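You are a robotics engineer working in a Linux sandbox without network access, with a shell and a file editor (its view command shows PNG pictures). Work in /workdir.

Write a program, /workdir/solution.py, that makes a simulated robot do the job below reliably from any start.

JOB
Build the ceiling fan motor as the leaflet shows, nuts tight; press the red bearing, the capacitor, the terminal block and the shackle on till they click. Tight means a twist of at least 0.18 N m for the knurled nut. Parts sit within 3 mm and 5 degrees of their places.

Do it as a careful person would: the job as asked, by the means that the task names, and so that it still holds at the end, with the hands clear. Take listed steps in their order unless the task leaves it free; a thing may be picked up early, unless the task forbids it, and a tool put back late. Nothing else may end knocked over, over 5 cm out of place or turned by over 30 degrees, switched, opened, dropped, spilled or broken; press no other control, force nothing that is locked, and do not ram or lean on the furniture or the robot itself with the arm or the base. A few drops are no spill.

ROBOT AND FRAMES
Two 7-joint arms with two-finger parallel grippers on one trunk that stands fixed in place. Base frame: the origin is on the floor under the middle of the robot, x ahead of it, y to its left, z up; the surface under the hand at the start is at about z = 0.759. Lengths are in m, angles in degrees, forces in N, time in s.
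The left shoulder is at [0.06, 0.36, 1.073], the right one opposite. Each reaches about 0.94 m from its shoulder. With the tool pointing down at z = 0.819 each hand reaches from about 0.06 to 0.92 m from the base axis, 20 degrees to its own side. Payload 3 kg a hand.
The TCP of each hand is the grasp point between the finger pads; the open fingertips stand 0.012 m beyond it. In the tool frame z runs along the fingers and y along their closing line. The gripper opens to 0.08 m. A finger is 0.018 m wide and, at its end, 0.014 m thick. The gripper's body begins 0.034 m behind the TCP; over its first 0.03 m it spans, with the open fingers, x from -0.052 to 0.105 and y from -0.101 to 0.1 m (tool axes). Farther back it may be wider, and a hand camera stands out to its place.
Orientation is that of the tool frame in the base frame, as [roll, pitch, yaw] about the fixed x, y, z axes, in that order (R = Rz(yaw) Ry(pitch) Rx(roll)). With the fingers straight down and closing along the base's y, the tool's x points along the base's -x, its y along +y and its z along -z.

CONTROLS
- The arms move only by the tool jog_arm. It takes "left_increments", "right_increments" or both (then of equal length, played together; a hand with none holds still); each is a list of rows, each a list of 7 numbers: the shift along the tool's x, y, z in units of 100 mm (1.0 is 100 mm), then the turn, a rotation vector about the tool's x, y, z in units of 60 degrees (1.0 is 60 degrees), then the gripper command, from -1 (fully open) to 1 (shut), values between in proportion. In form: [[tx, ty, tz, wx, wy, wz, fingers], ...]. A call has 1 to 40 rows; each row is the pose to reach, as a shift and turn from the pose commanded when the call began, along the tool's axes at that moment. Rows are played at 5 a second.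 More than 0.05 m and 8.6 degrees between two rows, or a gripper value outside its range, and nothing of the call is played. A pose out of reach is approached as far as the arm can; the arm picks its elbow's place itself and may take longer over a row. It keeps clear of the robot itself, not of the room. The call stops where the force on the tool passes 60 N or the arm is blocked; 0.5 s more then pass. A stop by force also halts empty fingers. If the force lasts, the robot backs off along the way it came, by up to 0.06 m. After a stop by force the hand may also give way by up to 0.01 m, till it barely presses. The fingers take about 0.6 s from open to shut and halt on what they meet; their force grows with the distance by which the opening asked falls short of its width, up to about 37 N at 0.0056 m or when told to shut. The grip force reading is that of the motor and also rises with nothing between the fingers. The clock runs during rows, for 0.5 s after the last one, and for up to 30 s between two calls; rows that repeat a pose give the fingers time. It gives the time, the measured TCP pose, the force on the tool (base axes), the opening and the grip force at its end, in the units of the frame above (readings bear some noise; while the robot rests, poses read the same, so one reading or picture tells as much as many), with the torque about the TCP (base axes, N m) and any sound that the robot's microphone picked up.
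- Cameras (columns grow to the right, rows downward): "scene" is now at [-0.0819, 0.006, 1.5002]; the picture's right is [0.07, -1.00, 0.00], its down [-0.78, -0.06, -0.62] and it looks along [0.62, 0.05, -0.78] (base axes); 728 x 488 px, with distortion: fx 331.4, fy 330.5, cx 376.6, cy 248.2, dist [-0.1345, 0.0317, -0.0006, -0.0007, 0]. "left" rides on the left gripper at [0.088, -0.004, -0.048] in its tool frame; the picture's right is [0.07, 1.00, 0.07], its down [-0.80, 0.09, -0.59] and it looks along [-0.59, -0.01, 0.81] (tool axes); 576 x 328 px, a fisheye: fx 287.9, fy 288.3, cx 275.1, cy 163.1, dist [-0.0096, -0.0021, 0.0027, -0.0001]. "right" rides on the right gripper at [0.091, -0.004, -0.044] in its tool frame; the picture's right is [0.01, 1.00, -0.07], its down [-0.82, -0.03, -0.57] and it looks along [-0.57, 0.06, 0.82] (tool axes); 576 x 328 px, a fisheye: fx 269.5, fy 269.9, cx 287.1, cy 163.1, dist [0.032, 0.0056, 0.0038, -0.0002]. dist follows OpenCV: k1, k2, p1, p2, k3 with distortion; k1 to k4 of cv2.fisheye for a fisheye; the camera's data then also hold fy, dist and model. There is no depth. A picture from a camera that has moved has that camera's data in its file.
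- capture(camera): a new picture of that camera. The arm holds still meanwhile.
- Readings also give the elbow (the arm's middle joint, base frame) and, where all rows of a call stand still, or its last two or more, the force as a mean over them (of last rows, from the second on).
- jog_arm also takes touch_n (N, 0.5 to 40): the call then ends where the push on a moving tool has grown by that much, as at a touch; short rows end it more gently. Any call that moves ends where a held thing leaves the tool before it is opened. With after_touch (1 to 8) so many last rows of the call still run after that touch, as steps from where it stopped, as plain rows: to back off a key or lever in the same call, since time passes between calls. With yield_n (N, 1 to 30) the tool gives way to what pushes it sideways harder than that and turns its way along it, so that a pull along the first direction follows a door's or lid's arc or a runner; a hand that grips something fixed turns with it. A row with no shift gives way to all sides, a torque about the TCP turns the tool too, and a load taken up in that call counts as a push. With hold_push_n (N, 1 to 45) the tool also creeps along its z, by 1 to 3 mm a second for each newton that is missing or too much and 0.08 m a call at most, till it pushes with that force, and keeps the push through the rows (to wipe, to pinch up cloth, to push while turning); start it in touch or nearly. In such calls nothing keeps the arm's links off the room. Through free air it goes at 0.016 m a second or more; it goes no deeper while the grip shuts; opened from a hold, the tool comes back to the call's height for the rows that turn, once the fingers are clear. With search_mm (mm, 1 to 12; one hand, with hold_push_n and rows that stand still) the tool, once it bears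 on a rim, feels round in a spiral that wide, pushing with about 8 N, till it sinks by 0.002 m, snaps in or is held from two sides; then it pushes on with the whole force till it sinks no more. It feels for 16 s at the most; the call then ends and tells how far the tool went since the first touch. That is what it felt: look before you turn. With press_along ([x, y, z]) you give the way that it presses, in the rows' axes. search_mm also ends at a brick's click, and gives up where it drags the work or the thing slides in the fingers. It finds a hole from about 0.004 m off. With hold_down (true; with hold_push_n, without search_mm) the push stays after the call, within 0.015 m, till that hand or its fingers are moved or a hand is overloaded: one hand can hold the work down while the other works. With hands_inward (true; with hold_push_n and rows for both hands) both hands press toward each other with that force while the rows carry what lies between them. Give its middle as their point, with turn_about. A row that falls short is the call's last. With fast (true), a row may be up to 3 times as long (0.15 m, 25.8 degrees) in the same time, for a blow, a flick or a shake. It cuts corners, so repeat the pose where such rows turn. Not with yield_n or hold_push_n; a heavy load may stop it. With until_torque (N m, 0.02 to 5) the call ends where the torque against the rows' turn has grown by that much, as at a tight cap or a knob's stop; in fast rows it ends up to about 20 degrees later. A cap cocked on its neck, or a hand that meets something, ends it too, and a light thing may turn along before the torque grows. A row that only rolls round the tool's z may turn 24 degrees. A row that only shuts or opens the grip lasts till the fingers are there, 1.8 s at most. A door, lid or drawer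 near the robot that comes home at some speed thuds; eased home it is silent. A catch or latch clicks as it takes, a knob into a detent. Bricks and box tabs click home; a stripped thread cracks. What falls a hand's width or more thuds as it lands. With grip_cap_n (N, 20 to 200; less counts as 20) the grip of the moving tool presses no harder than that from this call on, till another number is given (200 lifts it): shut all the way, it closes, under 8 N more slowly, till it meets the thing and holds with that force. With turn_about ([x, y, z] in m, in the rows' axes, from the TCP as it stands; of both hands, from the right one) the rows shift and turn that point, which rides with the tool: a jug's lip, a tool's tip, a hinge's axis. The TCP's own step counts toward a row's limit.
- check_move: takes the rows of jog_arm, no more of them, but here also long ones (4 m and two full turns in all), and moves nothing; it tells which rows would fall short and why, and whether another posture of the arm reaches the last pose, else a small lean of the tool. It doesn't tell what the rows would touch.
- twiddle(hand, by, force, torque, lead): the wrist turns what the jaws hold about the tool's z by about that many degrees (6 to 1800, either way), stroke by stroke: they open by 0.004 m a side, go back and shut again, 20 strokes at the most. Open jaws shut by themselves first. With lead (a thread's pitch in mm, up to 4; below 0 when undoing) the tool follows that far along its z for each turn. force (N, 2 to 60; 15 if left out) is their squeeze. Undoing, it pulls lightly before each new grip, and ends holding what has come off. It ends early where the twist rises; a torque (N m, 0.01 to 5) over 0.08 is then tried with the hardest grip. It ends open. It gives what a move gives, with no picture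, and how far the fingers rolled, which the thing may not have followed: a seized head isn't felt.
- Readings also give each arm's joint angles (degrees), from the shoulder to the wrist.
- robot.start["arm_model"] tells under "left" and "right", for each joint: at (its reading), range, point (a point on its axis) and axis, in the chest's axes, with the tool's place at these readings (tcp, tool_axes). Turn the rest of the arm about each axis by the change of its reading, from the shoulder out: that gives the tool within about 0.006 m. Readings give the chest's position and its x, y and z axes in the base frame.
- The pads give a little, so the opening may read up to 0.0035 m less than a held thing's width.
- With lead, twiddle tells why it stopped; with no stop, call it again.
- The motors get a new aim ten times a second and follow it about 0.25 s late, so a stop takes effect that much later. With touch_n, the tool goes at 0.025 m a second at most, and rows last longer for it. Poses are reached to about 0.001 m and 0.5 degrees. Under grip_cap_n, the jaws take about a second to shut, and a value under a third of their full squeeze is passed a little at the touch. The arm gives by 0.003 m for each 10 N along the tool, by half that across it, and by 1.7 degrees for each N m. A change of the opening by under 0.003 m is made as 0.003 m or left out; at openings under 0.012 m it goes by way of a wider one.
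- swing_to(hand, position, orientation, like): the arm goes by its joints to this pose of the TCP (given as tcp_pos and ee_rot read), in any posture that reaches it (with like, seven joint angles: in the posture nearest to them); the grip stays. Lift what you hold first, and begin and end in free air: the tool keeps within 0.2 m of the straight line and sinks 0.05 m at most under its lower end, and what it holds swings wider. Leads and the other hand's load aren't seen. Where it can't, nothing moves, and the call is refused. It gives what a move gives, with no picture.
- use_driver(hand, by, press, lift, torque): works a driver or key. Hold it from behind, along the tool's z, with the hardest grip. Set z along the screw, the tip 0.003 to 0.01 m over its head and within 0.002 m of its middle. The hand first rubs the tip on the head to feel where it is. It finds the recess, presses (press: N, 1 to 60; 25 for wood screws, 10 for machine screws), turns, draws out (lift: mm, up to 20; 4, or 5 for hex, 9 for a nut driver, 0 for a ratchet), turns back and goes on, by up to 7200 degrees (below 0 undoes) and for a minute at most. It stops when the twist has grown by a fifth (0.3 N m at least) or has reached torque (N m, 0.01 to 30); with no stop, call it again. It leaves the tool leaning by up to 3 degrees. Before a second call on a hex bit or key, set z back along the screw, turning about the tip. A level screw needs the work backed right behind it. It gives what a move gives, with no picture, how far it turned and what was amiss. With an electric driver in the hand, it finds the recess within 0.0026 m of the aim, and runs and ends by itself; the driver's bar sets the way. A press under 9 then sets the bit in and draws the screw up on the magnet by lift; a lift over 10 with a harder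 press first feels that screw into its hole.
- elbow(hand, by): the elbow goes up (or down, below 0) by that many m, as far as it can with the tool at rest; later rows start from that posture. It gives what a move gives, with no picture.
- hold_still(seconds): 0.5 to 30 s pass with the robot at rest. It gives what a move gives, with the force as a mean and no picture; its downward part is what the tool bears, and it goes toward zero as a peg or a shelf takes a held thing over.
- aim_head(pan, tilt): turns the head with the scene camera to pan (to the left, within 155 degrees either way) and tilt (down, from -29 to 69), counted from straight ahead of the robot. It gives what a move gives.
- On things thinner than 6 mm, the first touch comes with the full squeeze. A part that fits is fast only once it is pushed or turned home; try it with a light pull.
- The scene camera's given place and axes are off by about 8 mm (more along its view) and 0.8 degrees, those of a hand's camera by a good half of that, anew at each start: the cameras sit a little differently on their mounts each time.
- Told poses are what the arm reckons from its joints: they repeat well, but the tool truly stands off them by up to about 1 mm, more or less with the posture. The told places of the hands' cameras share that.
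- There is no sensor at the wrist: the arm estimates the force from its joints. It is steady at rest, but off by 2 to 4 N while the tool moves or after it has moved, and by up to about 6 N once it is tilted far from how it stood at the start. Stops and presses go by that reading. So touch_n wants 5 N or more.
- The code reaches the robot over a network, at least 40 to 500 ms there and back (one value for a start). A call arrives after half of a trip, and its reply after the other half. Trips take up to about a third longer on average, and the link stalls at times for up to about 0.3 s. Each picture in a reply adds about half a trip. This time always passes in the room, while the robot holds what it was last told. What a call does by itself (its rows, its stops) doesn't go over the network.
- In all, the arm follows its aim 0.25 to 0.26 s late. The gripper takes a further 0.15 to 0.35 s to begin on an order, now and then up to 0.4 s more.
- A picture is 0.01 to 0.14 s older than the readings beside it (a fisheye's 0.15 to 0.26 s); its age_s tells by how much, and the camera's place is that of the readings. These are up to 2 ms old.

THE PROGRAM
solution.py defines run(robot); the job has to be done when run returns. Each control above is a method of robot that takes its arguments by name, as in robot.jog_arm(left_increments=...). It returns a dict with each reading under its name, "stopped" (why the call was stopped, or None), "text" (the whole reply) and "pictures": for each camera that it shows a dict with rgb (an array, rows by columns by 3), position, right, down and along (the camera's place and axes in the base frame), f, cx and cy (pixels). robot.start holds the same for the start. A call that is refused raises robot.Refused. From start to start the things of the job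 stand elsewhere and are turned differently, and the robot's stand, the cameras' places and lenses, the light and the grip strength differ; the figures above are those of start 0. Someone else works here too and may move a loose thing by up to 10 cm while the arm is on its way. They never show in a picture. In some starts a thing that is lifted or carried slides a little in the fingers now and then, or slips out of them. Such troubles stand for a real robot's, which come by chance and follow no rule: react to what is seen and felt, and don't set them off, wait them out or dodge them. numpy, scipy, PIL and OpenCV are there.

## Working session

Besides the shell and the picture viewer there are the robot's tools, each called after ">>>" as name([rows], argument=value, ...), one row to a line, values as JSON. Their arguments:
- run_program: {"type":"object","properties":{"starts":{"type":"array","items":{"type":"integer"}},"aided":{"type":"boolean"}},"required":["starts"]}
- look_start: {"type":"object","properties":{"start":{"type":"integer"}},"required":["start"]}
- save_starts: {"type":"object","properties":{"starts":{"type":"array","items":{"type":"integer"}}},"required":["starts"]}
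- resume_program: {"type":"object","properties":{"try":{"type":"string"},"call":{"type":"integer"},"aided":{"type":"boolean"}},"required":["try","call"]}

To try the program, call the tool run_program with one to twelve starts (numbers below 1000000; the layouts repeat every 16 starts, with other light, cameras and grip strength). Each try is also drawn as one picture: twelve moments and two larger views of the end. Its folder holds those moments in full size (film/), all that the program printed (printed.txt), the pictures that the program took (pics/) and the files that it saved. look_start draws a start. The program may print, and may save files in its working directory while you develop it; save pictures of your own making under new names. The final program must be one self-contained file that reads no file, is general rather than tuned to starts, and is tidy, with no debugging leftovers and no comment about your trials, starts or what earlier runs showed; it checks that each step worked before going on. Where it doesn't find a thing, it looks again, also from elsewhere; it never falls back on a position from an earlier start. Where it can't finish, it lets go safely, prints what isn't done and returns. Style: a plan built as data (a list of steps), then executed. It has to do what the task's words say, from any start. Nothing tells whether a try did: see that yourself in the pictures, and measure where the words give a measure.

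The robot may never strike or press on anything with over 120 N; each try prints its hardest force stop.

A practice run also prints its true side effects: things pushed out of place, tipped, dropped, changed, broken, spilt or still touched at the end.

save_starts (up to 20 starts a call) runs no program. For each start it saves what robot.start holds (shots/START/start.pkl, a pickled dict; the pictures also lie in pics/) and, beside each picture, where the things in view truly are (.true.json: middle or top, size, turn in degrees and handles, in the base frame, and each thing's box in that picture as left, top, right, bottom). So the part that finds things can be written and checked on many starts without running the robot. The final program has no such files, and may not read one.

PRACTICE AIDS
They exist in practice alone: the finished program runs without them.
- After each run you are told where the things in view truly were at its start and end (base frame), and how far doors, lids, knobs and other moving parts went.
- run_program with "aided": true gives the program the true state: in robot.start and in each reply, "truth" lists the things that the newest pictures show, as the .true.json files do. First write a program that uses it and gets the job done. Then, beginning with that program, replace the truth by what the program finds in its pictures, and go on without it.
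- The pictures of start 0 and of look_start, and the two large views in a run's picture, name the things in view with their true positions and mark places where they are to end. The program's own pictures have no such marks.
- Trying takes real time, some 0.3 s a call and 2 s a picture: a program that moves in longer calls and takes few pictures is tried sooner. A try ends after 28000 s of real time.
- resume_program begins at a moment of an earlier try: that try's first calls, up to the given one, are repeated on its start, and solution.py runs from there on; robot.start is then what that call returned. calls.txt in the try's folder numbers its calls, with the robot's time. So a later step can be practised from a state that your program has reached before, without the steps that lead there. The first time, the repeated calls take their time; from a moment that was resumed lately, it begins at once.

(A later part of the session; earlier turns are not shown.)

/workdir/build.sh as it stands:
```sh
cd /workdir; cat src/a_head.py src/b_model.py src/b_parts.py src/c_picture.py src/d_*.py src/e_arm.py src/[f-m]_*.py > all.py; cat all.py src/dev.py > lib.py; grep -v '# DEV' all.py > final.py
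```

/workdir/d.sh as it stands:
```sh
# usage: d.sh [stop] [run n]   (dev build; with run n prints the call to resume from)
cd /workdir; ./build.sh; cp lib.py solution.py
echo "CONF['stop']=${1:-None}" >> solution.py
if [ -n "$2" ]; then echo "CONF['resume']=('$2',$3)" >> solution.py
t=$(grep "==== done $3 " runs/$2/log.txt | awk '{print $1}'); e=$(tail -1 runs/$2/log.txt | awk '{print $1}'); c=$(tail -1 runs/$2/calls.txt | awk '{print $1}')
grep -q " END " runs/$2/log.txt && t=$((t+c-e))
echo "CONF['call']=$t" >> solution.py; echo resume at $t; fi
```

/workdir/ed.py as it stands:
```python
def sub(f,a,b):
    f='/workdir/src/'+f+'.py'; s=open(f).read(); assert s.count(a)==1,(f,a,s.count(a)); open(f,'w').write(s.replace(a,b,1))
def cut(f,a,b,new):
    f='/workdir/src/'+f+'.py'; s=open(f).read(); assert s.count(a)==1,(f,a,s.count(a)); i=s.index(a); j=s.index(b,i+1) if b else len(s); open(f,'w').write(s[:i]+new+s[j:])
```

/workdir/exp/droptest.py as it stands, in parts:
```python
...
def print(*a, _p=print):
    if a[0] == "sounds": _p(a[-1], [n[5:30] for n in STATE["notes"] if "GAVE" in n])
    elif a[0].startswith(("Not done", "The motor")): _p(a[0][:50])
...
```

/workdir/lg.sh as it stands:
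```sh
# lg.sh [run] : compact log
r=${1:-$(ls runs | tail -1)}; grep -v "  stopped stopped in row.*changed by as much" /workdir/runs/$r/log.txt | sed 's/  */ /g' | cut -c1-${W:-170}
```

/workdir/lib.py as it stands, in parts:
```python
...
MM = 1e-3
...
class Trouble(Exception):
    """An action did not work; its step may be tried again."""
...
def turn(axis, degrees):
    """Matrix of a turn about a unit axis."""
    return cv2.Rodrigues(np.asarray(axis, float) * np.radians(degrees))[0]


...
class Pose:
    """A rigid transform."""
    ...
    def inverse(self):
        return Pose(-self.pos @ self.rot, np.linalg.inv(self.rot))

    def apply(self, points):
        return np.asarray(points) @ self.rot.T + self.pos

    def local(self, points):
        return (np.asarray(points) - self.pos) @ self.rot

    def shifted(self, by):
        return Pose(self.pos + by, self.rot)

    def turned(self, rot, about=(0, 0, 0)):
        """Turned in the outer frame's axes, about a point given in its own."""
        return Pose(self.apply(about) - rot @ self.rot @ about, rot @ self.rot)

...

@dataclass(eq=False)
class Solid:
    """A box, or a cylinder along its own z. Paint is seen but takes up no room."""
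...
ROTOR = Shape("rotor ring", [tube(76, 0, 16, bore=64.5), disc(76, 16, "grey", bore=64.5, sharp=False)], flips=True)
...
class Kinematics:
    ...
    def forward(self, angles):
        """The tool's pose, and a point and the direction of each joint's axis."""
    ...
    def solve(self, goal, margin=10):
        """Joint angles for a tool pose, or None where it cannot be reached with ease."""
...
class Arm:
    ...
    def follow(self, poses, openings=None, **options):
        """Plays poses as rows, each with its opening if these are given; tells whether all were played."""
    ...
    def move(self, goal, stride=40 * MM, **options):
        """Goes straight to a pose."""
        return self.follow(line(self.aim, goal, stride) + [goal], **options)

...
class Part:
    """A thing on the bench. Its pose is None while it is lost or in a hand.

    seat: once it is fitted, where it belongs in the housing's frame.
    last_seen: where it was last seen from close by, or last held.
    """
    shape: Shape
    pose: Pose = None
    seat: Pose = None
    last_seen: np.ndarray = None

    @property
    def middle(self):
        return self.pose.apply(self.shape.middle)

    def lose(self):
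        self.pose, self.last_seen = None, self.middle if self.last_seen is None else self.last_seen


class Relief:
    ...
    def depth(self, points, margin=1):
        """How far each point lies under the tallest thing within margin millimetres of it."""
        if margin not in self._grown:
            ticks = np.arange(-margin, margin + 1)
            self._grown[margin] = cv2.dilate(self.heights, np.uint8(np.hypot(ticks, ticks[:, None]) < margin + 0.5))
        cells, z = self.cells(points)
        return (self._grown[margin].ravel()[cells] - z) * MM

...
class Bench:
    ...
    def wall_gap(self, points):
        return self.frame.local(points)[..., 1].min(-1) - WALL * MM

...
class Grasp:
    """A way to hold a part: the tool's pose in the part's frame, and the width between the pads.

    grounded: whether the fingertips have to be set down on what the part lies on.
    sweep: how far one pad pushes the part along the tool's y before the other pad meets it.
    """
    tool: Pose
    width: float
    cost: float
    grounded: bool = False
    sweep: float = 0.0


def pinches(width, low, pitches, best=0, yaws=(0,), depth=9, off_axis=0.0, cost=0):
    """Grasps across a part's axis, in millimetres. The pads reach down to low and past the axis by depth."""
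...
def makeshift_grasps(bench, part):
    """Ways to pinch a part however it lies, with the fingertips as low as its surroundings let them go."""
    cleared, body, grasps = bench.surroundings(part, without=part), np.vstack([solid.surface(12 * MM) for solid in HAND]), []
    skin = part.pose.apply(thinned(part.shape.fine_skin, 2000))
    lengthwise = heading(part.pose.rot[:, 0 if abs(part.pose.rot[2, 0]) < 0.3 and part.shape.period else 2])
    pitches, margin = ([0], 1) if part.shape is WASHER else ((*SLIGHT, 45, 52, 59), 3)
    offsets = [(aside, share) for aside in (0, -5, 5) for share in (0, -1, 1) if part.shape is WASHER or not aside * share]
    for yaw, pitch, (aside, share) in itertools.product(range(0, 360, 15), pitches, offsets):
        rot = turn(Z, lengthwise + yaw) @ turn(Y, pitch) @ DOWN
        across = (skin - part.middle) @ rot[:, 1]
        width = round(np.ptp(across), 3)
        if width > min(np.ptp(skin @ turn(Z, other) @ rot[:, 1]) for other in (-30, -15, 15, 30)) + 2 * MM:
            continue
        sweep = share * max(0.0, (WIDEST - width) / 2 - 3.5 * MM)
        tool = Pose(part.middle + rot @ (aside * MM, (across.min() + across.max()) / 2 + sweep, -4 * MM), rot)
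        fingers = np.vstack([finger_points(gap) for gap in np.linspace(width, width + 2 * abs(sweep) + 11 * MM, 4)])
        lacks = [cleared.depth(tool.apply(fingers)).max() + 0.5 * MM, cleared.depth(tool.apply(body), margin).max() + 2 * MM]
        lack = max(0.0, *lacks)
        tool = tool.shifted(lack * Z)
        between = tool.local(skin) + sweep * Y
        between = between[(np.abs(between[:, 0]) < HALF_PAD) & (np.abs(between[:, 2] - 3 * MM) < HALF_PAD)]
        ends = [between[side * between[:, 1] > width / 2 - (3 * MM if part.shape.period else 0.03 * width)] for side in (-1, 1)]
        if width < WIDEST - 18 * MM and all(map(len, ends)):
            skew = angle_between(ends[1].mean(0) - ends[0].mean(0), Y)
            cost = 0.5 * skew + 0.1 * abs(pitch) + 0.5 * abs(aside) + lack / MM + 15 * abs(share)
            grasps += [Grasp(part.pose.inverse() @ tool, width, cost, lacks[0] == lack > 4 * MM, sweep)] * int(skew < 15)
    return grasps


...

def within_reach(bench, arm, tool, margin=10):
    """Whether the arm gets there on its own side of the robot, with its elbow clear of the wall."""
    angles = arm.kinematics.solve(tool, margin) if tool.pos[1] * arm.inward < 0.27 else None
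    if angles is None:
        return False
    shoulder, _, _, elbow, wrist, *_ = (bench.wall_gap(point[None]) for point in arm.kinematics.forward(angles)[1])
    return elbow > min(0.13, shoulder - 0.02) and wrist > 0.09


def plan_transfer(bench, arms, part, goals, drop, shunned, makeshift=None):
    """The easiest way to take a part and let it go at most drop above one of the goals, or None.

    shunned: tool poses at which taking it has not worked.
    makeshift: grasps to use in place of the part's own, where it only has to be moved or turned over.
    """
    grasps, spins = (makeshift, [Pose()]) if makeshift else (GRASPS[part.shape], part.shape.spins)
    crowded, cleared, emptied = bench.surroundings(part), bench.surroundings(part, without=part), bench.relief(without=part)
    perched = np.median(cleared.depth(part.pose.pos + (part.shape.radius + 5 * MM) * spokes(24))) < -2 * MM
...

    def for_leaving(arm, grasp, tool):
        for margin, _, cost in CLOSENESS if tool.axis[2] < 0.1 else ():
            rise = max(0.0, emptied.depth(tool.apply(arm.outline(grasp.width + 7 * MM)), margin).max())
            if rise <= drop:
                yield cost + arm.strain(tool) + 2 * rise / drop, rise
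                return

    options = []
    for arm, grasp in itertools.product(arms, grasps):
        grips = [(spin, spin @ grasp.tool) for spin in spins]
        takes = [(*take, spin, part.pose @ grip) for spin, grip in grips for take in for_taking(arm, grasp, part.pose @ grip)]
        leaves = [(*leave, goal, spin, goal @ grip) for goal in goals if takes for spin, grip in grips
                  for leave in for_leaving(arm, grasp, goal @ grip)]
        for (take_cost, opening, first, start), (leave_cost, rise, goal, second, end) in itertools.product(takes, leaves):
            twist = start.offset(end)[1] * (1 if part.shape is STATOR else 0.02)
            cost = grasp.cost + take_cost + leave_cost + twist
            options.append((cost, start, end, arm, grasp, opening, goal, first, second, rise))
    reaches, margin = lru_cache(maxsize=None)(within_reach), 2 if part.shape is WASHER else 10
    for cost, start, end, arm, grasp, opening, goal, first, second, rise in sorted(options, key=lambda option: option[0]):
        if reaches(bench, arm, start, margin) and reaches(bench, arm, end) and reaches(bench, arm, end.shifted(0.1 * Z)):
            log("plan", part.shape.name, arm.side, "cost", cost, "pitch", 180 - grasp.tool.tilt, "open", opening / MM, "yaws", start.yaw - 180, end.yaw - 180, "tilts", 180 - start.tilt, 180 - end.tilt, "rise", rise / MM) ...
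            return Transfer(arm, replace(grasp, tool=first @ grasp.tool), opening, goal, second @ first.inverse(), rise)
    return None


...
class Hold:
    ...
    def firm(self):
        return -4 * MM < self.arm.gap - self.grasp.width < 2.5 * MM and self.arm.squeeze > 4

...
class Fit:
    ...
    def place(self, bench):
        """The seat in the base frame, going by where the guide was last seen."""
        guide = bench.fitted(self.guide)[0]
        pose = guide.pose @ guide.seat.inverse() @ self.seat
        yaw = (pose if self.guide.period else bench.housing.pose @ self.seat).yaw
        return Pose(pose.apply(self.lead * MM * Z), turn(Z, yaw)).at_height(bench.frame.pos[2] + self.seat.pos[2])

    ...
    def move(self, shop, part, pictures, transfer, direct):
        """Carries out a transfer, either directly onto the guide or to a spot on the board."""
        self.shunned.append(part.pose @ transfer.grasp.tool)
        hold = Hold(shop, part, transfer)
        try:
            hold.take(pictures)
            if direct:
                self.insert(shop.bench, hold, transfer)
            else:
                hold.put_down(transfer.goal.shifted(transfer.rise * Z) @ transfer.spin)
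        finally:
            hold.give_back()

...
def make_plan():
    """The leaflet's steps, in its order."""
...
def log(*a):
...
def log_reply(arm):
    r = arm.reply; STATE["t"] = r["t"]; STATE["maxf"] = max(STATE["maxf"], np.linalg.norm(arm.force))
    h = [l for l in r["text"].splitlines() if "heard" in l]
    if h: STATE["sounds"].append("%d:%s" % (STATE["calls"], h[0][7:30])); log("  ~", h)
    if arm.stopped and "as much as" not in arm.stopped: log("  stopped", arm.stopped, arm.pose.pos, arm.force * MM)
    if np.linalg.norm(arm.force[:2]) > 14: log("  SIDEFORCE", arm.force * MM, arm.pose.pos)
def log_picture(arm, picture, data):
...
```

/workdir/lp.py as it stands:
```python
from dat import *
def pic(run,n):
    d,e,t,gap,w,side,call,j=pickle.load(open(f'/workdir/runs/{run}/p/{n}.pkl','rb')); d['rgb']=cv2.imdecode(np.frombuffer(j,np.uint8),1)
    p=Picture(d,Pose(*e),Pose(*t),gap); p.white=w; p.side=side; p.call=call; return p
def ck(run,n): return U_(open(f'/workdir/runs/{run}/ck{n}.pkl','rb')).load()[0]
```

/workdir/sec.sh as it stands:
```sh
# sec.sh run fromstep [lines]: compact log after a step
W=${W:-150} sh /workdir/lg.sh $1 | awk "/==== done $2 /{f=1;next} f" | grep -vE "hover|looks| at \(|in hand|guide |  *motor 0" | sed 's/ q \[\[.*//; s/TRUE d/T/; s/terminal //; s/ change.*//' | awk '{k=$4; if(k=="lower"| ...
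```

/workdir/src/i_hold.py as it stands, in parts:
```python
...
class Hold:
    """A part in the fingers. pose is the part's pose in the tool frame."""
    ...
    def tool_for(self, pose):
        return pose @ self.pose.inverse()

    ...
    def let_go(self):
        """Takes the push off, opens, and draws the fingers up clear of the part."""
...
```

>>> resume_program(try="045_start60", call=182, aided=true)

```text
start 60: the program ran to its end; ended at 488 s after 138 calls; force stops 0; side effects: none; picture: runs/046_start60/film.png
truly, at the start (base frame, m): rotor ring middle [0.54, -0.202, 0.784], turned -91.0 degrees; rewound stator middle [0.541, -0.373, 0.836], turned -91.0 degrees; brass spacer middle [0.419, -0.263, 0.782], turned -91.0 degrees; blue sealed bearing middle [0.42, -0.208, 0.781], turned -91.0 degrees; upper motor cover middle [0.406, 0.404, 0.795], turned -130.0 degrees; red fibre washer middle [0.527, 0.232, 0.785], turned 29.0 degrees; red fibre washer middle [0.526, 0.184, 0.785], turned 179.0 degrees; red fibre washer middle [0.475, 0.231, 0.785], turned 179.0 degrees; red fibre washer middle [0.476, 0.184, 0.785], turned -170.0 degrees; black nylon collar middle [0.371, -0.465, 0.779], turned -165.0 degrees; capacitor carrier middle [0.347, -0.202, 0.795], turned -91.0 degrees; red sealed bearing middle [0.421, -0.148, 0.781], turned -91.0 degrees; knurled nut middle [0.4, 0.25, 0.788], turned 72.0 degrees; knurled nut middle [0.418, 0.175, 0.788], turned 77.0 degrees; knurled nut middle [0.303, 0.172, 0.788], turned -74.0 degrees; knurled nut middle [0.342, 0.257, 0.788], turned 53.0 degrees
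truly, at the end (base frame, m): rotor ring middle [0.54, -0.202, 0.784], turned -93.0 degrees; rewound stator middle [0.541, -0.373, 0.836], turned -91.0 degrees; brass spacer middle [0.419, -0.263, 0.782], turned -91.0 degrees; blue sealed bearing middle [0.42, -0.208, 0.781], turned -91.0 degrees; upper motor cover middle [0.406, 0.404, 0.795], turned -130.0 degrees; red fibre washer middle [0.527, 0.232, 0.785], turned 29.0 degrees; red fibre washer middle [0.526, 0.184, 0.785], turned 179.0 degrees; red fibre washer middle [0.475, 0.231, 0.785], turned 179.0 degrees; red fibre washer middle [0.476, 0.184, 0.785], turned -170.0 degrees; black nylon collar middle [0.371, -0.465, 0.779], turned -165.0 degrees; capacitor carrier middle [0.347, -0.202, 0.795], turned -91.0 degrees; red sealed bearing middle [0.429, 0.012, 0.799], turned -92.0 degrees; knurled nut middle [0.4, 0.25, 0.788], turned 72.0 degrees; knurled nut middle [0.418, 0.175, 0.788], turned 77.0 degrees; knurled nut middle [0.303, 0.172, 0.788], turned -74.0 degrees; knurled nut middle [0.342, 0.257, 0.788], turned 53.0 degrees
The motor is built.
sounds | notes [] | maxF 12 pics 34 cpu 5
```

```bash
cd /workdir; W=190 sh lg.sh | grep -E "VARIANT|LIFT|TROUBLE|stopped" | cut -d' ' -f5-
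```

```text
VARIANT std 11.30 52.90
LIFT 4 11.30 53.20 (1.9 -1.4 -10.2) (-170.0 430.0 -150.0) [([0.54, -0.202, 0.785], 0, [0.776, 0.793])]
LIFT 10 11.40 52.90 (1.7 -0.2 -12.8) (290.0 660.0 -420.0) [([0.54, -0.201, 0.787], 2, [0.775, 0.8])]
LIFT 20 12.30 53.00 (1.9 -1.5 -14.1) (460.0 740.0 -310.0) [([0.539, -0.201, 0.794], 8, [0.772, 0.816])]
LIFT 20 12.30 53.40 (1.8 -1.2 -14.0) (420.0 710.0 -290.0) [([0.539, -0.201, 0.794], 8, [0.772, 0.816])]
VARIANT deep 11.20 52.90
LIFT 4 11.20 53.30 (-0.2 0.1 -10.9) (-140.0 -110.0 -130.0) [([0.54, -0.202, 0.784], 0, [0.776, 0.793])]
LIFT 10 11.30 53.20 (0.9 -1.0 -15.2) (360.0 280.0 -240.0) [([0.54, -0.201, 0.787], 2, [0.775, 0.799])]
LIFT 20 12.30 53.30 (0.5 -1.2 -14.8) (440.0 230.0 -210.0) [([0.539, -0.201, 0.794], 7, [0.772, 0.815])]
LIFT 20 12.30 52.90 (0.4 -1.0 -14.9) (440.0 240.0 -190.0) [([0.539, -0.201, 0.794], 7, [0.772, 0.815])]
VARIANT cap28 11.10 26.40
LIFT 4 11.10 26.30 (1.1 -0.3 -8.1) (70.0 160.0 100.0) [([0.54, -0.201, 0.785], 0, [0.776, 0.794])]
LIFT 10 11.40 28.90 (0.5 -1.1 -10.7) (360.0 190.0 20.0) [([0.54, -0.201, 0.789], 4, [0.774, 0.804])]
LIFT 20 12.20 27.00 (1.2 -1.3 -8.9) (230.0 410.0 -150.0) [([0.539, -0.201, 0.793], 7, [0.772, 0.815])]
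LIFT 20 12.30 28.00 (1.1 -2.1 -8.9) (250.0 420.0 -180.0) [([0.539, -0.201, 0.794], 7, [0.772, 0.815])]
VARIANT pitch30 11.70 52.70
LIFT 4 11.70 53.30 (0.9 1.1 -8.3) (70.0 230.0 -120.0) [([0.54, -0.201, 0.785], 1, [0.776, 0.795])]
LIFT 10 11.70 53.00 (3.3 0.4 -9.6) (0.0 300.0 -310.0) [([0.54, -0.201, 0.788], 3, [0.776, 0.8])]
LIFT 20 12.20 53.10 (4.4 1.4 -12.1) (-30.0 740.0 -300.0) [([0.539, -0.202, 0.793], 7, [0.775, 0.811])]
LIFT 20 12.20 52.50 (4.1 1.4 -12.0) (-30.0 710.0 -300.0) [([0.539, -0.202, 0.793], 7, [0.775, 0.811])]
```

```bash
cd /workdir; cp -r src src_045; cat ed.py; grep -n "def turned" -A6 src/a_head.py; sed -n '/^class Shape/,$p' src/b_model.py; sed -n '1,75p' src/c_picture.py
```

```text
def sub(f,a,b):
    f='/workdir/src/'+f+'.py'; s=open(f).read(); assert s.count(a)==1,(f,a,s.count(a)); open(f,'w').write(s.replace(a,b,1))
def cut(f,a,b,new):
    f='/workdir/src/'+f+'.py'; s=open(f).read(); assert s.count(a)==1,(f,a,s.count(a)); i=s.index(a); j=s.index(b,i+1) if b else len(s); open(f,'w').write(s[:i]+new+s[j:])
91:    def turned(self, rot, about=(0, 0, 0)):
92-        """Turned in the outer frame's axes, about a point given in its own."""
93-        return Pose(self.apply(about) - rot @ self.rot @ about, rot @ self.rot)
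94-
95-    def at_height(self, z):
96-        return self.shifted((z - self.pos[2]) * Z)
97-
class Shape:
    """What a kind of part looks like. Its origin is under its middle, with z up as it is fitted.

    period: the turn about z after which it looks the same (0 if it is round).
    flips: whether it is the same upside down.
    sides: its other directions that may point up while it lies on the bench.
    least: the lowest match with the pictures that counts as seeing it.
    shiny: whether it shows its colours only where it mirrors what is above it.
    """
    name: str
    solids: list
    period: float = 0.0
    flips: bool = False
    sides: tuple = ()
    least: float = 0.28
    shiny: bool = False

    @cached_property
    def body(self):
        return [s for s in self.solids if not s.paint]

    @cached_property
    def skin(self):
        return np.vstack([s.surface(max(4 * MM, s.half[0] / 10)) for s in self.body])

    @cached_property
    def fine_skin(self):
        return np.vstack([s.surface(1.5 * MM) for s in self.body])

    @cached_property
    def height(self):
        return self.skin[:, 2].max()

    @cached_property
    def radius(self):
        return np.linalg.norm(self.skin[:, :2], axis=1).max()

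    @cached_property
    def middle(self):
        return self.height / 2 * Z

    @cached_property
    def landmark(self):
        """The middle of its main colour."""
        return next(iter(self.patches.values()))[:, 2].mean() * Z

    @cached_property
    def spins(self):
        """Turns about z that leave it looking the same."""
        return [Pose(rot=turn(Z, yaw)) for yaw in np.arange(0, 360, self.period or 10)]

    def rests(self, step):
        """The orientations in which it may lie on a level face, turned in steps of so many degrees."""
        spans = {up: self.period if abs(up[2]) == 1 else 180 if self.flips else 360 for up in map(tuple, (Z, *self.sides))}
        return [turn(Z, yaw) @ turn_onto(np.array(up), Z) for up, span in spans.items() for yaw in np.arange(0, span or 1, step)]

    @cached_property
    def spacing(self):
        return np.clip(self.radius / 14, 1.5 * MM, 4 * MM)

    @cached_property
    def sharp_edges(self):
        """Edge points and directions, without those that lie flush in a face or inside the body."""
        kept = []
        for solid in self.solids:
            if solid.sharp:
                points, tangents = solid.edges(self.spacing)
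                across = unit(np.cross(tangents, [0.36, 0.48, 0.8]))
                probes = points + 0.2 * MM * np.tensordot(spokes(16)[:, :2], [across, np.cross(tangents, across)], 1)
                filled = np.any([s.distance(probes) < 0 for s in self.body], axis=0).mean(0)
                kept.append(np.c_[points, tangents][filled < (0.6 if solid.paint else 0.4)])
        return np.vstack(kept)

    @cached_property
    def patches(self):
        """Surface points by colour."""
        patches = {}
        for k, solid in enumerate(self.solids):
            if solid.colour:
                points = solid.surface(1.5 * self.spacing, inset=1.6 * MM)
                for other in self.body:
                    points = points[other.distance(points) > -0.1 * MM]
                for other in self.solids[k + 1:]:
                    points = points[other.distance(points) > 1 * MM]
                patches[solid.colour] = np.vstack([patches.get(solid.colour, np.empty((0, 3))), points])
        return {colour: thinned(points, 200 if self.shiny else 90) for colour, points in patches.items()}

    def lying(self, rot, spot):
        """The pose with that orientation in which it rests on a level face, its landmark over spot."""
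        return Pose(spot - np.array([*(rot @ self.landmark)[:2], (self.skin @ rot[2]).min()]), rot)

    def mirrored(self, points, eye):
        """The directions in which the lines of sight from eye leave some points of its surface."""
        distances = np.min([s.distance(points[:, None] + 0.1 * MM * np.eye(4, 3)) for s in self.body], axis=0)
        normals, sights = unit(distances[:, :3] - distances[:, 3:]), unit(points - eye)
        return sights - 2 * normals * (sights * normals).sum(1, keepdims=True)

    def seen_from(self, eye, pose):
        """The edges and the coloured points that it shows to an eye at that pose, in its own frame."""
        eye = pose.local(eye)
        outlines = [np.hstack(s.outline(eye, self.spacing)) for s in self.body if s.round and s.sharp]
        patches = [p[self.mirrored(p, eye) @ pose.rot[2] > 0.15] if self.shiny else p for p in self.patches.values()]
        groups = [np.vstack([self.sharp_edges, *outlines]), *patches]
        points = np.vstack([g[:, :3] for g in groups])
        hidden = np.any([s.hides(points, eye) for s in self.body], axis=0)
        hidden = np.split(hidden, np.cumsum([len(g) for g in groups])[:-1])
        edges, *patches = (g[~h] for g, h in zip(groups, hidden))
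        return edges, {c: p for c, p in zip(self.patches, patches) if len(p)}


# ------------------------------------------------------------------------- pictures

# Hue and its half-width, then the rise and fall of saturation and of relative brightness.
ANY = (-2, -1, 98, 99)
COLOURS = {
    "red": (0, 26, (0.25, 0.4, 2, 3), ANY),
    "brown": (8, 28, (0.2, 0.35, 2, 3), ANY),
    "copper": (25, 24, (0.55, 0.7, 2, 3), ANY),
    "yellow": (45, 32, (0.48, 0.62, 2, 3), ANY),
    "brass": (35, 60, (0.12, 0.25, 2, 3), ANY),
    "green": (135, 80, (0.15, 0.3, 2, 3), ANY),
    "blue": (222, 50, (0.15, 0.3, 2, 3), ANY),
    "white": (0, 999, (-2, -1, 0.16, 0.3), (0.7, 1.1, 98, 99)),
    "grey": (0, 999, (-2, -1, 0.12, 0.25), (0.45, 0.85, 98, 99)),
    "black": (0, 999, (-2, -1, 0.35, 0.6), (-2, -1, 0.5, 0.8)),
}


def packed(shares):
    """An image of values from 0 to 1, in a byte each."""
    return np.uint8(np.clip(shares, 0, 1) * 255 + 0.5)


def sample(image, pixels):
    """The values of a plain or packed image at pixels of any array shape; zero outside it."""
    flat = np.asarray(pixels, np.float32).reshape(-1, 2)
    padded = np.resize(flat, (len(flat) // 256 + 1, 256, 2))
    values = cv2.remap(image, padded, None, cv2.INTER_LINEAR).reshape(-1, *image.shape[2:])
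    values = values[:len(flat)].reshape(*np.shape(pixels)[:-1], *image.shape[2:])
    return values / np.float32(255) if image.dtype == np.uint8 else values


class Picture:
    """A hand camera's picture, with the camera's and the tool's pose."""

    def __init__(self, data, mount_error, tool, gap):
        self.rgb = np.ascontiguousarray(data["rgb"], dtype=np.uint8)
        axes = np.column_stack([data["right"], data["down"], data["along"]])
        self.told = Pose(data["position"], Rotation.from_matrix(axes).as_matrix())
        self.pose = self.told @ mount_error
        self.focal = np.array([data["f"], data.get("fy", data["f"])])
        self.centre = np.array([data["cx"], data["cy"]])
        self.dist = np.asarray(data["dist"], float)
        self.tool = tool
        self._likeness = {}
        self.fingers = [s.moved(tool) for s in finger_solids(gap)]
        face = grid([9.5 * MM], np.outer((-1, 1), gap / 2 + np.array([14, 16]) * MM).ravel(), np.array([-14, -12]) * MM)
        face = self.project(tool.apply(face.reshape(-1, 3)))
        self.finger_tint = unit(np.median(sample(self.rgb, face), axis=0) + 0.004)
        self.white = self.finger_tint

    def in_frame(self, frame):
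        """The same picture, with another frame in place of the base frame."""
        twin, back = copy.copy(self), frame.inverse()
        twin.pose, twin.fingers = back @ self.pose, [finger.moved(back) for finger in self.fingers]
        return twin

    def _stretch(self, angle):
        a, k = angle * angle, self.dist
        return 1 + a * (k[0] + a * (k[1] + a * (k[2] + a * k[3])))

    def project(self, points):
        """Pixels of base-frame points, by the fisheye model."""
        c = self.pose.local(points)
        radius = np.hypot(c[..., 0], c[..., 1]) + 1e-12
        angle = np.minimum(np.arctan2(radius, c[..., 2]), 1.6)
        return c[..., :2] * (angle * self._stretch(angle) / radius)[..., None] * self.focal + self.centre

    def bearings(self, pixels):
        """Unit directions of pixels, in the camera's axes."""
        flat = (np.asarray(pixels, float) - self.centre) / self.focal
        radius = angle = np.linalg.norm(flat, axis=-1, keepdims=True) + 1e-12
        for _ in range(10):
            angle = radius / self._stretch(np.minimum(angle, 1.4))
        return np.concatenate([flat / radius * np.sin(angle), np.cos(angle)], -1)
```

```bash
cd /workdir; sed -n '1,62p' src/d_vision.py; sed -n '/^def steady/,/^def find_slip/p' src/d_wide.py; sed -n 1,54p src/m_plan.py
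```

```text
# ------------------------------------------------------------------------- finding parts

FREE, LEVEL, SLIDE, SHIFT = (0, 1, 2, 3, 4, 5), (0, 1, 2, 5), (0, 1, 5), (0, 1, 2)  # of 3 shifts and 3 turns
COARSE, FINE = (5, 4, 3, 2, 2, 1.5), (2, 1.5, 1.5)  # how far edges are sought in each round, in pixels


def grid(*ticks):
    return np.stack(np.meshgrid(*ticks, indexing="ij"), -1)


def lattice(*ticks):
    """All combinations of some ticks, one in each row."""
    return grid(*ticks).reshape(-1, len(ticks))


def edge_match(picture, pixels, normals):
    """How clearly the picture has an edge with that normal at each pixel, up to 1."""
    grain = sample(picture.grain, pixels)
    nx, ny = normals[..., 0], normals[..., 1]
    return grain[..., 0] * (nx * nx - ny * ny) + grain[..., 1] * 2 * nx * ny


def match(shape, pose, pictures, shifts=np.zeros((1, 3)), blockers=()):
    """How well the pictures show the shape at a pose, up to 1, for each of some small shifts."""
    total, weight = np.zeros(len(shifts)), 0.0
    middle = pose.apply(shape.middle)
    for picture in pictures:
        edges, patches = shape.seen_from(picture.pose.pos, pose)
        groups = [thinned(edges, max(140, len(edges) // 3)), *(thinned(p, 24) for p in patches.values())]
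        seen = picture.sees(pose.apply(np.vstack([g[:, :3] for g in groups])), blockers)
        seen = np.split(seen, np.cumsum([len(g) for g in groups])[:-1])
        share = seen[0].mean()
        if share < 0.2:
            continue
        edges, *points = (g[s] for g, s in zip(groups, seen))
        slide = (picture.project(middle + shifts) - picture.project(middle))[:, None]
        pixels, normals = picture.edge_pixels(pose.apply(edges[:, :3]), edges[:, 3:] @ pose.rot.T)
        outline = edge_match(picture, pixels + slide, normals).mean(1)
        tints = [picture.likeness(colour, picture.project(pose.apply(p)) + slide).mean(1)
                 for colour, p in zip(patches, points) if len(p)]
        total += share * np.maximum(outline, 0) * (0.2 + 0.8 * np.mean(np.sqrt(tints), axis=0) ** 2 if tints else 0.5)
        weight += share
    return total / max(weight, 0.4 + 0.25 * len(pictures))


def ranked_matches(shape, poses, pictures, shifts, blockers=()):
    """Each pose at its best shift, with its score before it; the best first."""
    scores = [match(shape, pose, pictures, shifts, blockers) for pose in poses]
    finds = [(s.max(), pose.shifted(shifts[s.argmax()])) for s, pose in zip(scores, poses)]
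    return sorted(finds, key=lambda find: -find[0])


def best_match(shape, poses, pictures, shifts=np.zeros((1, 3)), blockers=()):
    return ranked_matches(shape, poses, pictures, shifts, blockers)[0]


def find_edges(picture, pixels, normals, reach):
    """How far along each normal the nearest clear edge lies, in pixels, and how much it counts."""
    steps = np.arange(-np.ceil(2 * reach) - 1, np.ceil(2 * reach) + 2) / 2
    slopes = sample(picture.slopes, pixels[:, None] + normals[:, None] * steps[:, None])
    nx, ny = normals[:, :1], normals[:, 1:]
    power = np.maximum(slopes[..., 0] * nx * nx + slopes[..., 1] * ny * ny + 2 * slopes[..., 2] * nx * ny, 0)
def steady(shape, pose, pictures, floors=(), blockers=()):
    """Fits a pose, keeping it level, and on one of the floors, where it nearly is so."""
    pose = fit(shape, pose, pictures, blockers=blockers)
    ups = [Z, -Z, *((X, -X, Y, -Y) if shape.period else [unit(pose.rot[2] * (1, 1, 0))])]
    up = max((pose.rot @ up for up in ups), key=lambda v: v[2])
    lean = np.radians(angle_between(up, Z)) * shape.radius
    if lean > 3.5 * MM:
        return pose
    level = fit(shape, pose.turned(turn_onto(up, Z), about=shape.middle), pictures, LEVEL, FINE, blockers)
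    for floor in floors:
        drop = level.apply(shape.skin)[:, 2].min() - floor
        if abs(drop) < 1.2 * MM:
            level = fit(shape, level.shifted(-drop * Z), pictures, SLIDE, FINE, blockers)
    if lean < 1.5 * MM:
        return level
    leaning, upright = (match(shape, way, pictures, blockers=blockers)[0] for way in (pose, level))
    return pose if leaning > 1.12 * upright else level


def recognise(shape, spot, pictures, floors, blockers=()):
    """The score and pose of the likeliest way that the shape lies on a floor, about in line with a spot."""
    pictures = closest_views(pictures, spot)
    sight = sum((unit(picture.pose.pos - spot) for picture in pictures), 1e-6 * Z)
    slant, level = np.array([X, Y, sight / sight[2]]), np.mean(floors)

    def best(poses, shifts, count):
        return [pose for _, pose in ranked_matches(shape, poses, pictures, shifts)[:count]]

    poses = [shape.lying(rot, np.array([*spot[:2], level])) for rot in shape.rests(min(15, np.degrees(5 * MM / shape.radius)))]
    poses = [pose.shifted((pose.apply(shape.landmark) - spot) @ slant * (1, 1, 0)) for pose in poses]
    reach = 16 if shape.height > 40 * MM else 10
    wide, near = np.arange(-reach, reach + 1, 2) * MM, np.arange(-4.5, 5, 1.5) * MM
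    poses = best(poses, lattice(wide, wide, np.array(floors) - level) @ slant, 3)
    leaning = [pose.turned(turn(axis, min(22, np.degrees(8 * MM / shape.radius))), about=shape.middle)
               for pose in poses[:2] for axis in spokes(8)]
    poses += best(leaning, lattice(near, near, 2 * near[2:5]), 2)
    score, pose = best_match(shape, [steady(shape, pose, pictures, floors) for pose in poses], pictures, blockers=blockers)
    if shape in (HOUSING, COVER) and score > shape.least:  # only their studs and holes show how they are turned
        turned = best([pose @ Pose(rot=turn(Z, yaw)) for yaw in range(-45, 45)], np.zeros((1, 3)), 1)[0]
        return best_match(shape, [steady(shape, turned, pictures, floors)], pictures, blockers=blockers)
    return score, pose


def reconsider(shape, pose, pictures, floors, blockers=()):
    """The score and pose of a part that is known roughly, with all other ways it could lie there tried again."""
    spot, pose = pose.apply(shape.landmark), steady(shape, pose, pictures, floors, blockers)
    return max((match(shape, pose, pictures, blockers=blockers)[0], pose),
               recognise(shape, spot, pictures, floors, blockers), key=lambda f: f[0])


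def find_slip(shape, pose, before, after):
# ------------------------------------------------------------------------- the plan

def seat_at(z, xy=(0, 0), yaw=0):
    """A place in the housing's frame, given in millimetres."""
    return Pose(np.array([*xy, z]) * MM, turn(Z, yaw))


def make_plan():
    """The leaflet's steps, in its order."""
    return [
        Survey("find the parts"),
        Fit("press in the red bearing", RED_BEARING, seat_at(-23.7), HOUSING, 4.5, 3, press_gap=0, clicks=True),
        Fit("lay in the rotor ring", ROTOR, seat_at(-7), HOUSING, 7, 9),
        Fit("stand the stator in the bearing", STATOR, seat_at(-23.4), RED_BEARING, 15.4, 6),
        Fit("slide on the brass spacer", SPACER, seat_at(7), STATOR, 89, 60, press_gap=18),
        Fit("slide on the blue bearing", BLUE_BEARING, seat_at(18), STATOR, 78, 60, press_gap=18, touch=FIRM_TOUCH),
        Fit("put on the upper cover", COVER, seat_at(2), STATOR, 94, 20),
        *(Fit(f"put on washer {k + 1}", WASHER, seat_at(8, stud), HOUSING, 17, 12, press_gap=10)
          for k, stud in enumerate(STUDS)),
        *(Fit(f"put on nut {k + 1}", NUT, seat_at(15.8, stud), HOUSING, 9.2, 4) for k, stud in enumerate(STUDS)),
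        Tighten("tighten the nuts", run=5.8, twist=0.3),
        Fit("slide on the collar", COLLAR, seat_at(40), STATOR, 56, 35, press_gap=18, touch=FIRM_TOUCH),
        Fit("slide on the carrier", CARRIER, seat_at(54, yaw=-90), STATOR, 42, 20, press_gap=18, touch=FIRM_TOUCH),
        Fit("press on the terminal block", BLOCK, seat_at(58, (0, 37.4), -90), CARRIER, 6, 4, press_gap=0, clicks=True),
        Fit("press on the capacitor", CAPACITOR, seat_at(58, (0, -35.5)), CARRIER, 6.2, 4, press_gap=0, clicks=True,
            touch=FIRM_TOUCH),
        Straighten("set the carrier straight"),
        Fit("press on the shackle", SHACKLE, seat_at(78, yaw=-90), STATOR, 18, 12, press_gap=12, clicks=True),
        Straighten("see that the carrier is still straight"),
    ]


def attempt(step, shop, tries=6):
    """Does a step, trying again after a failure; tells whether it is done."""
    tries = CONF.get("tries", tries)  # DEV
    for _ in range(tries):
        try:
            step.do(shop)
            return True
        except (Trouble, shop.robot.Refused, ValueError) as trouble:
            print(f"{step.name}: {trouble}")
            log_trouble(step, trouble)  # DEV
    return False


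def clear_hands(shop):
    """Opens both hands and moves them aside."""
    for arm in sorted(shop.arms, key=lambda arm: arm is not shop.working):
        try:
            arm.grip(max(arm.opening, arm.gap + 7 * MM))
            shop.park(arm)
        except (Trouble, shop.robot.Refused) as trouble:
            print(f"The {arm.side} hand could not be parked: {trouble}")
```

```bash
cd /workdir; W=330 sh sec.sh 045_start67 19 60 | grep -E "plan|NOTE|check_move|TROUBLE|examine|stopped" | head -14 | cut -c1-330; tail -1 runs/045_start67/log.txt
```

```text
1105 1925 p196 examine capacitor 0.64 (413.6 -355.6 775.6) tilt 90.00 yaw 79.41
1105 1925 p196 plan capacitor right cost 4.82 pitch 90.00 open 65.00 yaws -280.59 -0.00 tilts 15.00 15.00 rise 0.00
1131 1985 p200 examine capacitor 0.56 (504.9 -249.1 774.2) tilt 90.00 yaw -0.12
1131 1985 p200 plan capacitor left cost 56.44 pitch 60.00 open 34.00 yaws -90.12 -145.00 tilts 30.00 60.00 rise 0.00
1153 2024 p202 check_move left hand would fall short: row 3, 4, 5, 6, 7, 8, 9, 10, 11, 12, 13, 14, 15, 16, 17, 18 (row 3: the arm would meet the other arm; short by 0.052 m and 8.0 degrees; another posture of the arm reaches the last pose)
1153 2024 p202 TROUBLE press on the capacitor there is no way for the left arm ['attempt', 'do', 'fetch', 'examine', 'views', 'travel', 'engage', 'park', 'travel']
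1155 2025 p202 check_move left hand would fall short: row 2, 3, 4, 5, 6, 7, 8, 9, 10, 11, 12, 13, 14, 15, 16, 17, 18 (row 2: the arm would meet the other arm; short by 0.008 m and 1.0 degrees; another posture of the arm reaches the last pose)
1155 2025 p202 TROUBLE press on the capacitor there is no way for the left arm ['attempt', 'do', 'fetch', 'examine', 'views', 'travel', 'engage', 'park', 'travel']
1157 2026 p202 check_move left hand would fall short: row 2, 3, 4, 5, 6, 7, 8, 9, 10, 11, 12, 13, 14, 15, 16, 17, 18 (row 2: the arm would meet the other arm; short by 0.008 m and 1.0 degrees; another posture of the arm reaches the last pose)
1157 2026 p202 TROUBLE press on the capacitor there is no way for the left arm ['attempt', 'do', 'fetch', 'examine', 'views', 'travel', 'engage', 'park', 'travel']
1159 2027 p202 check_move left hand would fall short: row 2, 3, 4, 5, 6, 7, 8, 9, 10, 11, 12, 13, 14, 15, 16, 17, 18 (row 2: the arm would meet the other arm; short by 0.008 m and 1.0 degrees; another posture of the arm reaches the last pose)
1159 2027 p202 TROUBLE press on the capacitor there is no way for the left arm ['attempt', 'do', 'fetch', 'examine', 'views', 'travel', 'engage', 'park', 'travel']
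1161 2029 p202 check_move left hand would fall short: row 2, 3, 4, 5, 6, 7, 8, 9, 10, 11, 12, 13, 14, 15, 16, 17, 18 (row 2: the arm would meet the other arm; short by 0.008 m and 1.0 degrees; another posture of the arm reaches the last pose)
1161 2029 p202 TROUBLE press on the capacitor there is no way for the left arm ['attempt', 'do', 'fetch', 'examine', 'views', 'travel', 'engage', 'park', 'travel']
1169 2034 p202 END [('lower housing', [461.3, 4.3, 815.0])]
```

```bash
cd /workdir; cat > /tmp/e.py <<'E'
from ed import *
sub('g_grasp','''    sweep: how far one pad pushes the part along the tool's y before the other pad meets it.
    """''','''    sweep: how far one pad pushes the part along the tool's y before the other pad meets it.
    play: how much less than the width the opening may read.
    """''')
sub('g_grasp','''    sweep: float = 0.0

''','''    sweep: float = 0.0
    play: float = 4 * MM

''')
sub('g_grasp','''            grasps += [Grasp(part.pose.inverse() @ tool, width, cost, lacks[0] == lack > 4 * MM, sweep)] * int(skew < 15)
''','''            grasp = Grasp(part.pose.inverse() @ tool, width, cost, lacks[0] == lack > 4 * MM, sweep, max(4 * MM, width / 4))
            grasps += [grasp] * int(skew < 15)
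''')
sub('g_grasp','''@dataclass
class Transfer:''','''def tipping(tool, grasp):
    """The poses through which a hand that holds the rotor ring by its wall tips it up on its far edge."""
    centre = grasp.tool.inverse().pos
    side = np.sign(centre[1])
    return [tool @ Pose().turned(turn(X, side * angle), centre + side * ROTOR.radius * Y) for angle in range(0, 61, 3)]


@dataclass
class Transfer:''')
cut('g_grasp','def within_reach','def plan_transfer','''def within_reach(bench, arm, tool, margin=10):
    """Whether the arm gets there on its own side of the bench, with its elbow clear of the wall."""
    angles = arm.kinematics.solve(tool, margin) if bench.frame.local(tool.pos)[1] * arm.inward < 0.19 else None
    if angles is None:
        return False
    shoulder, _, _, elbow, wrist, *_ = (bench.wall_gap(point[None]) for point in arm.kinematics.forward(angles)[1])
    return elbow > min(0.13, shoulder - 0.02) and wrist > 0.09


''')
sub('g_grasp','''    options = []
    for arm, grasp in''','''    def can_tip(arm, grasp, tool):
        poses = tipping(tool, grasp)
        hand = np.vstack([pose.apply(arm.body) for pose in poses[2:]])
        clear = emptied.depth(hand, 6).max() < 0 and bench.wall_gap(hand) > 30 * MM
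        return clear and all(within_reach(bench, arm, poses[-1].shifted(rise * Z), 20) for rise in (0, 0.12))

    options = []
    for arm, grasp in''')
sub('g_grasp','''        if reaches(bench, arm, start, margin) and reaches''','''        if part.heavy and not (can_tip(arm, grasp, start) and can_tip(arm, grasp, end)):
            continue
        if reaches(bench, arm, start, margin) and reaches''')
sub('f_bench','''    last_seen: where it was last seen from close by, or last held.
''','''    last_seen: where it was last seen from close by, or last held.
    heavy: whether it has proved too heavy to be held out level.
''')
sub('f_bench','''    last_seen: np.ndarray = None
''','''    last_seen: np.ndarray = None
    heavy: bool = False
''')
s=open('src/i_hold.py').read().rstrip('\n')+'''


class RingHold(Hold):
    """The rotor ring, held by its wall. Where its weight prises the fingers apart, it is carried hanging."""

    def take(self, pictures):
        super().take(pictures)
        if not self.part.heavy and self.sags():
            self.part.heavy = True
            self.let_go()
            raise Trouble("the rotor ring is too heavy to be carried level")

    def sags(self):
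        """Tries a short lift with some of the grip held in reserve."""
        arm, start = self.arm, self.arm.aim
        arm.follow([start] * 5, grip_cap_n=0.8 * arm.squeeze)
        level = arm.gap
        arm.move(start.shifted(22 * MM * Z), 3 * MM)
        spread = arm.gap - level
        log("NOTE", "spread", spread / MM, level / MM, arm.squeeze, arm.force[2])  # DEV
        arm.move(start, 3 * MM)
        arm.follow([start] * 5, grip_cap_n=200)
        return spread > 0.5 * MM

    def check(self, picture):
        if not self.part.heavy:
            super().check(picture)

    def carry(self, pose):
        """Tips a heavy ring up, and tips it down again just over the pose, where its far edge soon finds support."""
        if not self.part.heavy:
            return super().carry(pose)
        down = tipping(self.tool_for(pose.shifted(-8 * MM * Z)), self.grasp)[::-1]
        if self.arm.follow(tipping(self.arm.aim, self.grasp)):
            super().carry(down[0] @ self.pose)
            if self.arm.follow(down):
                return None
        raise Trouble("the rotor ring could not be tipped")


'''
open('src/i_hold.py','w').write(s)
sub('j_steps','''        hold = Hold(shop, part, transfer)''','''        hold = (RingHold if part.shape is ROTOR else Hold)(shop, part, transfer)''')
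E
PYTHONPATH=. python /tmp/e.py; ./build.sh; cat > t72.py <<'E'
import os,glob,time; os.environ['V']='1'
from lp import *
for r in sorted(glob.glob('runs/04[135]*/ck2.pkl')):
    r=r.split('/')[1]
    if r[:3]!='045' and int(r[-2:])%16 not in (1,4,5,6): continue
    shop=ck(r,2); b=shop.bench; part=[p for p in b.parts if p.shape is ROTOR][0]
    if not part.pose: continue
    part.heavy=True; step=make_plan()[2]; t0=time.time(); os.environ['V']=''
    t=plan_transfer(b,shop.arms,part,[step.place(b)],step.drop*MM,[])
    if not t: print(r,'NONE',part.pose.pos.round(2),round(time.time()-t0,1)); continue
    qs=[t.arm.kinematics.solve(tipping(x,t.grasp)[-1]).round().astype(int).tolist() for x in (part.pose@t.grasp.tool,t.goal@t.spin@t.grasp.tool)]
    print(r[-2:],part.pose.pos[:2].round(2),t.arm.side,qs,round(time.time()-t0,1))
E
OMP_NUM_THREADS=1 python t72.py
```

```text
33 [ 0.7  -0.16] right [[32, 42, 0, 89, -60, 79, 42], [53, 47, 0, 76, -52, 92, 40]] 1.7
36 [ 0.59 -0.15] right [[32, 54, 0, 66, -26, 114, 64], [59, 48, 0, 72, -36, 109, 54]] 0.9
37 [ 0.67 -0.28] right [[22, 52, 0, 72, -41, 101, 51], [43, 47, 0, 74, -33, 109, 57]] 0.8
38 [ 0.56 -0.18] right [[33, 41, 0, 89, -32, 102, 62], [62, 33, 0, 97, -37, 98, 58]] 0.6
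49 [ 0.7  -0.17] right [[31, 38, 0, 98, -67, 70, 42], [53, 47, 0, 76, -52, 92, 40]] 1.6
52 [ 0.59 -0.15] right [[32, 54, 0, 66, -26, 114, 64], [59, 48, 0, 72, -36, 109, 54]] 0.8
53 [ 0.67 -0.28] right [[22, 52, 0, 72, -41, 101, 51], [43, 48, 0, 74, -33, 110, 57]] 0.8
54 [ 0.56 -0.18] right [[33, 41, 0, 89, -32, 102, 62], [62, 33, 0, 98, -37, 98, 58]] 0.7
55 [ 0.55 -0.27] right [[29, 19, 0, 129, -66, 70, 57], [57, 22, 0, 118, -49, 84, 56]] 0.6
56 [ 0.55 -0.15] right [[34, 47, 0, 79, -24, 109, 68], [60, 49, 0, 71, -28, 114, 62]] 0.7
57 [ 0.6  -0.23] right [[26, 45, 0, 80, -31, 107, 61], [51, 46, 0, 74, -31, 112, 59]] 0.8
58 [ 0.55 -0.12] right [[38, 45, 0, 80, -29, 108, 63], [63, 45, 0, 76, -30, 112, 60]] 0.7
59 [ 0.69 -0.21] right [[29, 38, 0, 98, -62, 75, 44], [50, 51, 0, 67, -46, 102, 43]] 1.3
60 [ 0.54 -0.2 ] right [[37, 21, 0, 124, -59, 75, 55], [62, 30, 0, 101, -40, 96, 56]] 0.6
61 [ 0.56 -0.19] right [[33, 41, 0, 89, -32, 102, 62], [58, 39, 0, 86, -31, 107, 61]] 0.6
62 [ 0.64 -0.18] right [[30, 53, 0, 67, -36, 109, 55], [53, 49, 0, 69, -31, 114, 58]] 0.7
63 [ 0.62 -0.19] right [[31, 49, 0, 75, -35, 106, 57], [52, 49, 0, 68, -25, 118, 65]] 0.6
64 [ 0.57 -0.26] right [[25, 40, 0, 91, -31, 102, 64], [53, 34, 0, 95, -36, 100, 59]] 0.6
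66 [ 0.64 -0.18] right [[30, 56, 0, 64, -36, 109, 54], [54, 48, 0, 72, -36, 109, 54]] 0.7
67 [ 0.59 -0.2 ] right [[31, 44, 0, 86, -34, 101, 60], [56, 40, 0, 87, -33, 105, 60]] 0.6
```

```bash
cd /workdir; cat > /tmp/e.py <<'E'
from ed import *
sub('i_hold','return -4 * MM < self.arm.gap','return -self.grasp.play < self.arm.gap')
sub('dev','''    if np.linalg.norm(arm.force[:2]) > 14''','''    if arm.side == "right" and r["right_elbow"][1] < -0.43: log("  ELBOW", r["right_elbow"], arm.angles.round().tolist(), arm.pose.pos)
    if np.linalg.norm(arm.force[:2]) > 14''')
E
PYTHONPATH=. python /tmp/e.py; ./d.sh 3 045_start60 2
```

```text
resume at 182
```

>>> resume_program(try="045_start60", call=182, aided=true)

```text
start 60: the program ran to its end; ended at 388 s after 69 calls; force stops 0; side effects: none; picture: runs/047_start60/film.png
truly, at the start (base frame, m): rotor ring middle [0.54, -0.202, 0.784], turned -91.0 degrees; rewound stator middle [0.541, -0.373, 0.836], turned -91.0 degrees; brass spacer middle [0.419, -0.263, 0.782], turned -91.0 degrees; blue sealed bearing middle [0.42, -0.208, 0.781], turned -91.0 degrees; upper motor cover middle [0.406, 0.404, 0.795], turned -130.0 degrees; red fibre washer middle [0.527, 0.232, 0.785], turned 29.0 degrees; red fibre washer middle [0.526, 0.184, 0.785], turned 179.0 degrees; red fibre washer middle [0.475, 0.231, 0.785], turned 179.0 degrees; red fibre washer middle [0.476, 0.184, 0.785], turned -170.0 degrees; black nylon collar middle [0.371, -0.465, 0.779], turned -165.0 degrees; capacitor carrier middle [0.347, -0.202, 0.795], turned -91.0 degrees; red sealed bearing middle [0.421, -0.148, 0.781], turned -91.0 degrees; knurled nut middle [0.4, 0.25, 0.788], turned 72.0 degrees; knurled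 nut middle [0.418, 0.175, 0.788], turned 77.0 degrees; knurled nut middle [0.303, 0.172, 0.788], turned -74.0 degrees; knurled nut middle [0.342, 0.257, 0.788], turned 53.0 degrees
truly, at the end (base frame, m): rotor ring middle [0.428, 0.011, 0.819], turned -90.0 degrees; rewound stator middle [0.541, -0.373, 0.836], turned -91.0 degrees; brass spacer middle [0.419, -0.263, 0.782], turned -91.0 degrees; blue sealed bearing middle [0.42, -0.208, 0.781], turned -91.0 degrees; upper motor cover middle [0.406, 0.404, 0.795], turned -130.0 degrees; red fibre washer middle [0.527, 0.232, 0.785], turned 29.0 degrees; red fibre washer middle [0.526, 0.184, 0.785], turned 179.0 degrees; red fibre washer middle [0.475, 0.231, 0.785], turned 179.0 degrees; red fibre washer middle [0.476, 0.184, 0.785], turned -170.0 degrees; black nylon collar middle [0.371, -0.465, 0.779], turned -165.0 degrees; capacitor carrier middle [0.347, -0.202, 0.795], turned -91.0 degrees; red sealed bearing middle [0.428, 0.012, 0.799], turned -92.0 degrees; knurled nut middle [0.4, 0.25, 0.788], turned 72.0 degrees; knurled nut middle [0.418, 0.175, 0.788], turned 77.0 degrees; knurled nut middle [0.303, 0.172, 0.788], turned -74.0 degrees; knurled nut middle [0.342, 0.257, 0.788], turned 53.0 degrees
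lay in the rotor ring: the rotor ring is too heavy to be carried level
The motor is built.
sounds | notes ['199:NOTE spread 1.40 11.10 53.40 -13.30'] | maxF 14 pics 13 cpu 4
```

```bash
cd /workdir; W=190 sh lg.sh | cut -d' ' -f2,3,5- | head -40
```

```text
190 293 examine rotor ring 0.66 (540.9 -201.5 783.6) tilt 0.00 yaw -0.20 change (-0.3 -0.6 1.8)
190 293 plan rotor ring right cost 1.36 pitch 0.00 open 28.50 yaws -291.00 -291.12 tilts 0.00 0.00 rise 5.50
193 299 hover 0.53 (-0.0 0.1 0.0) -0.32 (-0.1 0.2 0.0)
195 303 down (-0.2 0.4 0.1) (0.8 -0.1 1.2) None
196 304 gripped True 11.10 11.50 (-0.2 0.3 0.1) 52.50
199 309 NOTE spread 1.40 11.10 53.40 -13.30
202 314 unload (2.9 1.8 -7.8) (539.4 -200.7 778.7)
204 317 TROUBLE lay in the rotor ring the rotor ring is too heavy to be carried level ['attempt', 'do', 'fetch', 'move', 'take']
211 326 examine rotor ring 0.65 (540.0 -200.0 783.6) tilt 0.00 yaw -0.25 change (0.6 0.6 -3.1)
211 326 plan rotor ring right cost 2.68 pitch 0.00 open 28.50 yaws -331.00 -331.12 tilts 0.00 0.00 rise 5.50
214 331 hover 0.56 (-0.1 0.3 0.0) -0.37 (-0.2 0.1 0.0)
216 335 down (0.0 -0.1 0.3) (0.3 0.0 -1.3) None
217 336 gripped True 11.70 11.50 (-0.2 0.1 -0.5) 52.80
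233 365 lower 7 (-0.2 -0.8 2.3) F (1.4 0.3 -9.4) 
233 365 at (-0.2 -0.8 2.3)
234 366 unload (1.3 -0.1 -9.0) (427.6 11.7 817.4)
243 377 inspect 0.79 0.80 (-0.0 -0.6 -0.5) tilt 0.24 yaw -0.14 TRUE d[0.3, -0.9, 0.9] yaw -90.0 tilt 0 z [0.811, 0.827]
243 377 motor 0.53 0.10 (427.6 12.3 817.6) -0.98
243 377 ==== done 3 lay in the rotor ring q [[42, 7, 1, 136, 0, 37, -76], [-13, -13, -1, 141, 0, 51, -14]]
251 388 END [('lower housing', [427.6, 12.3, 829.8])]
```

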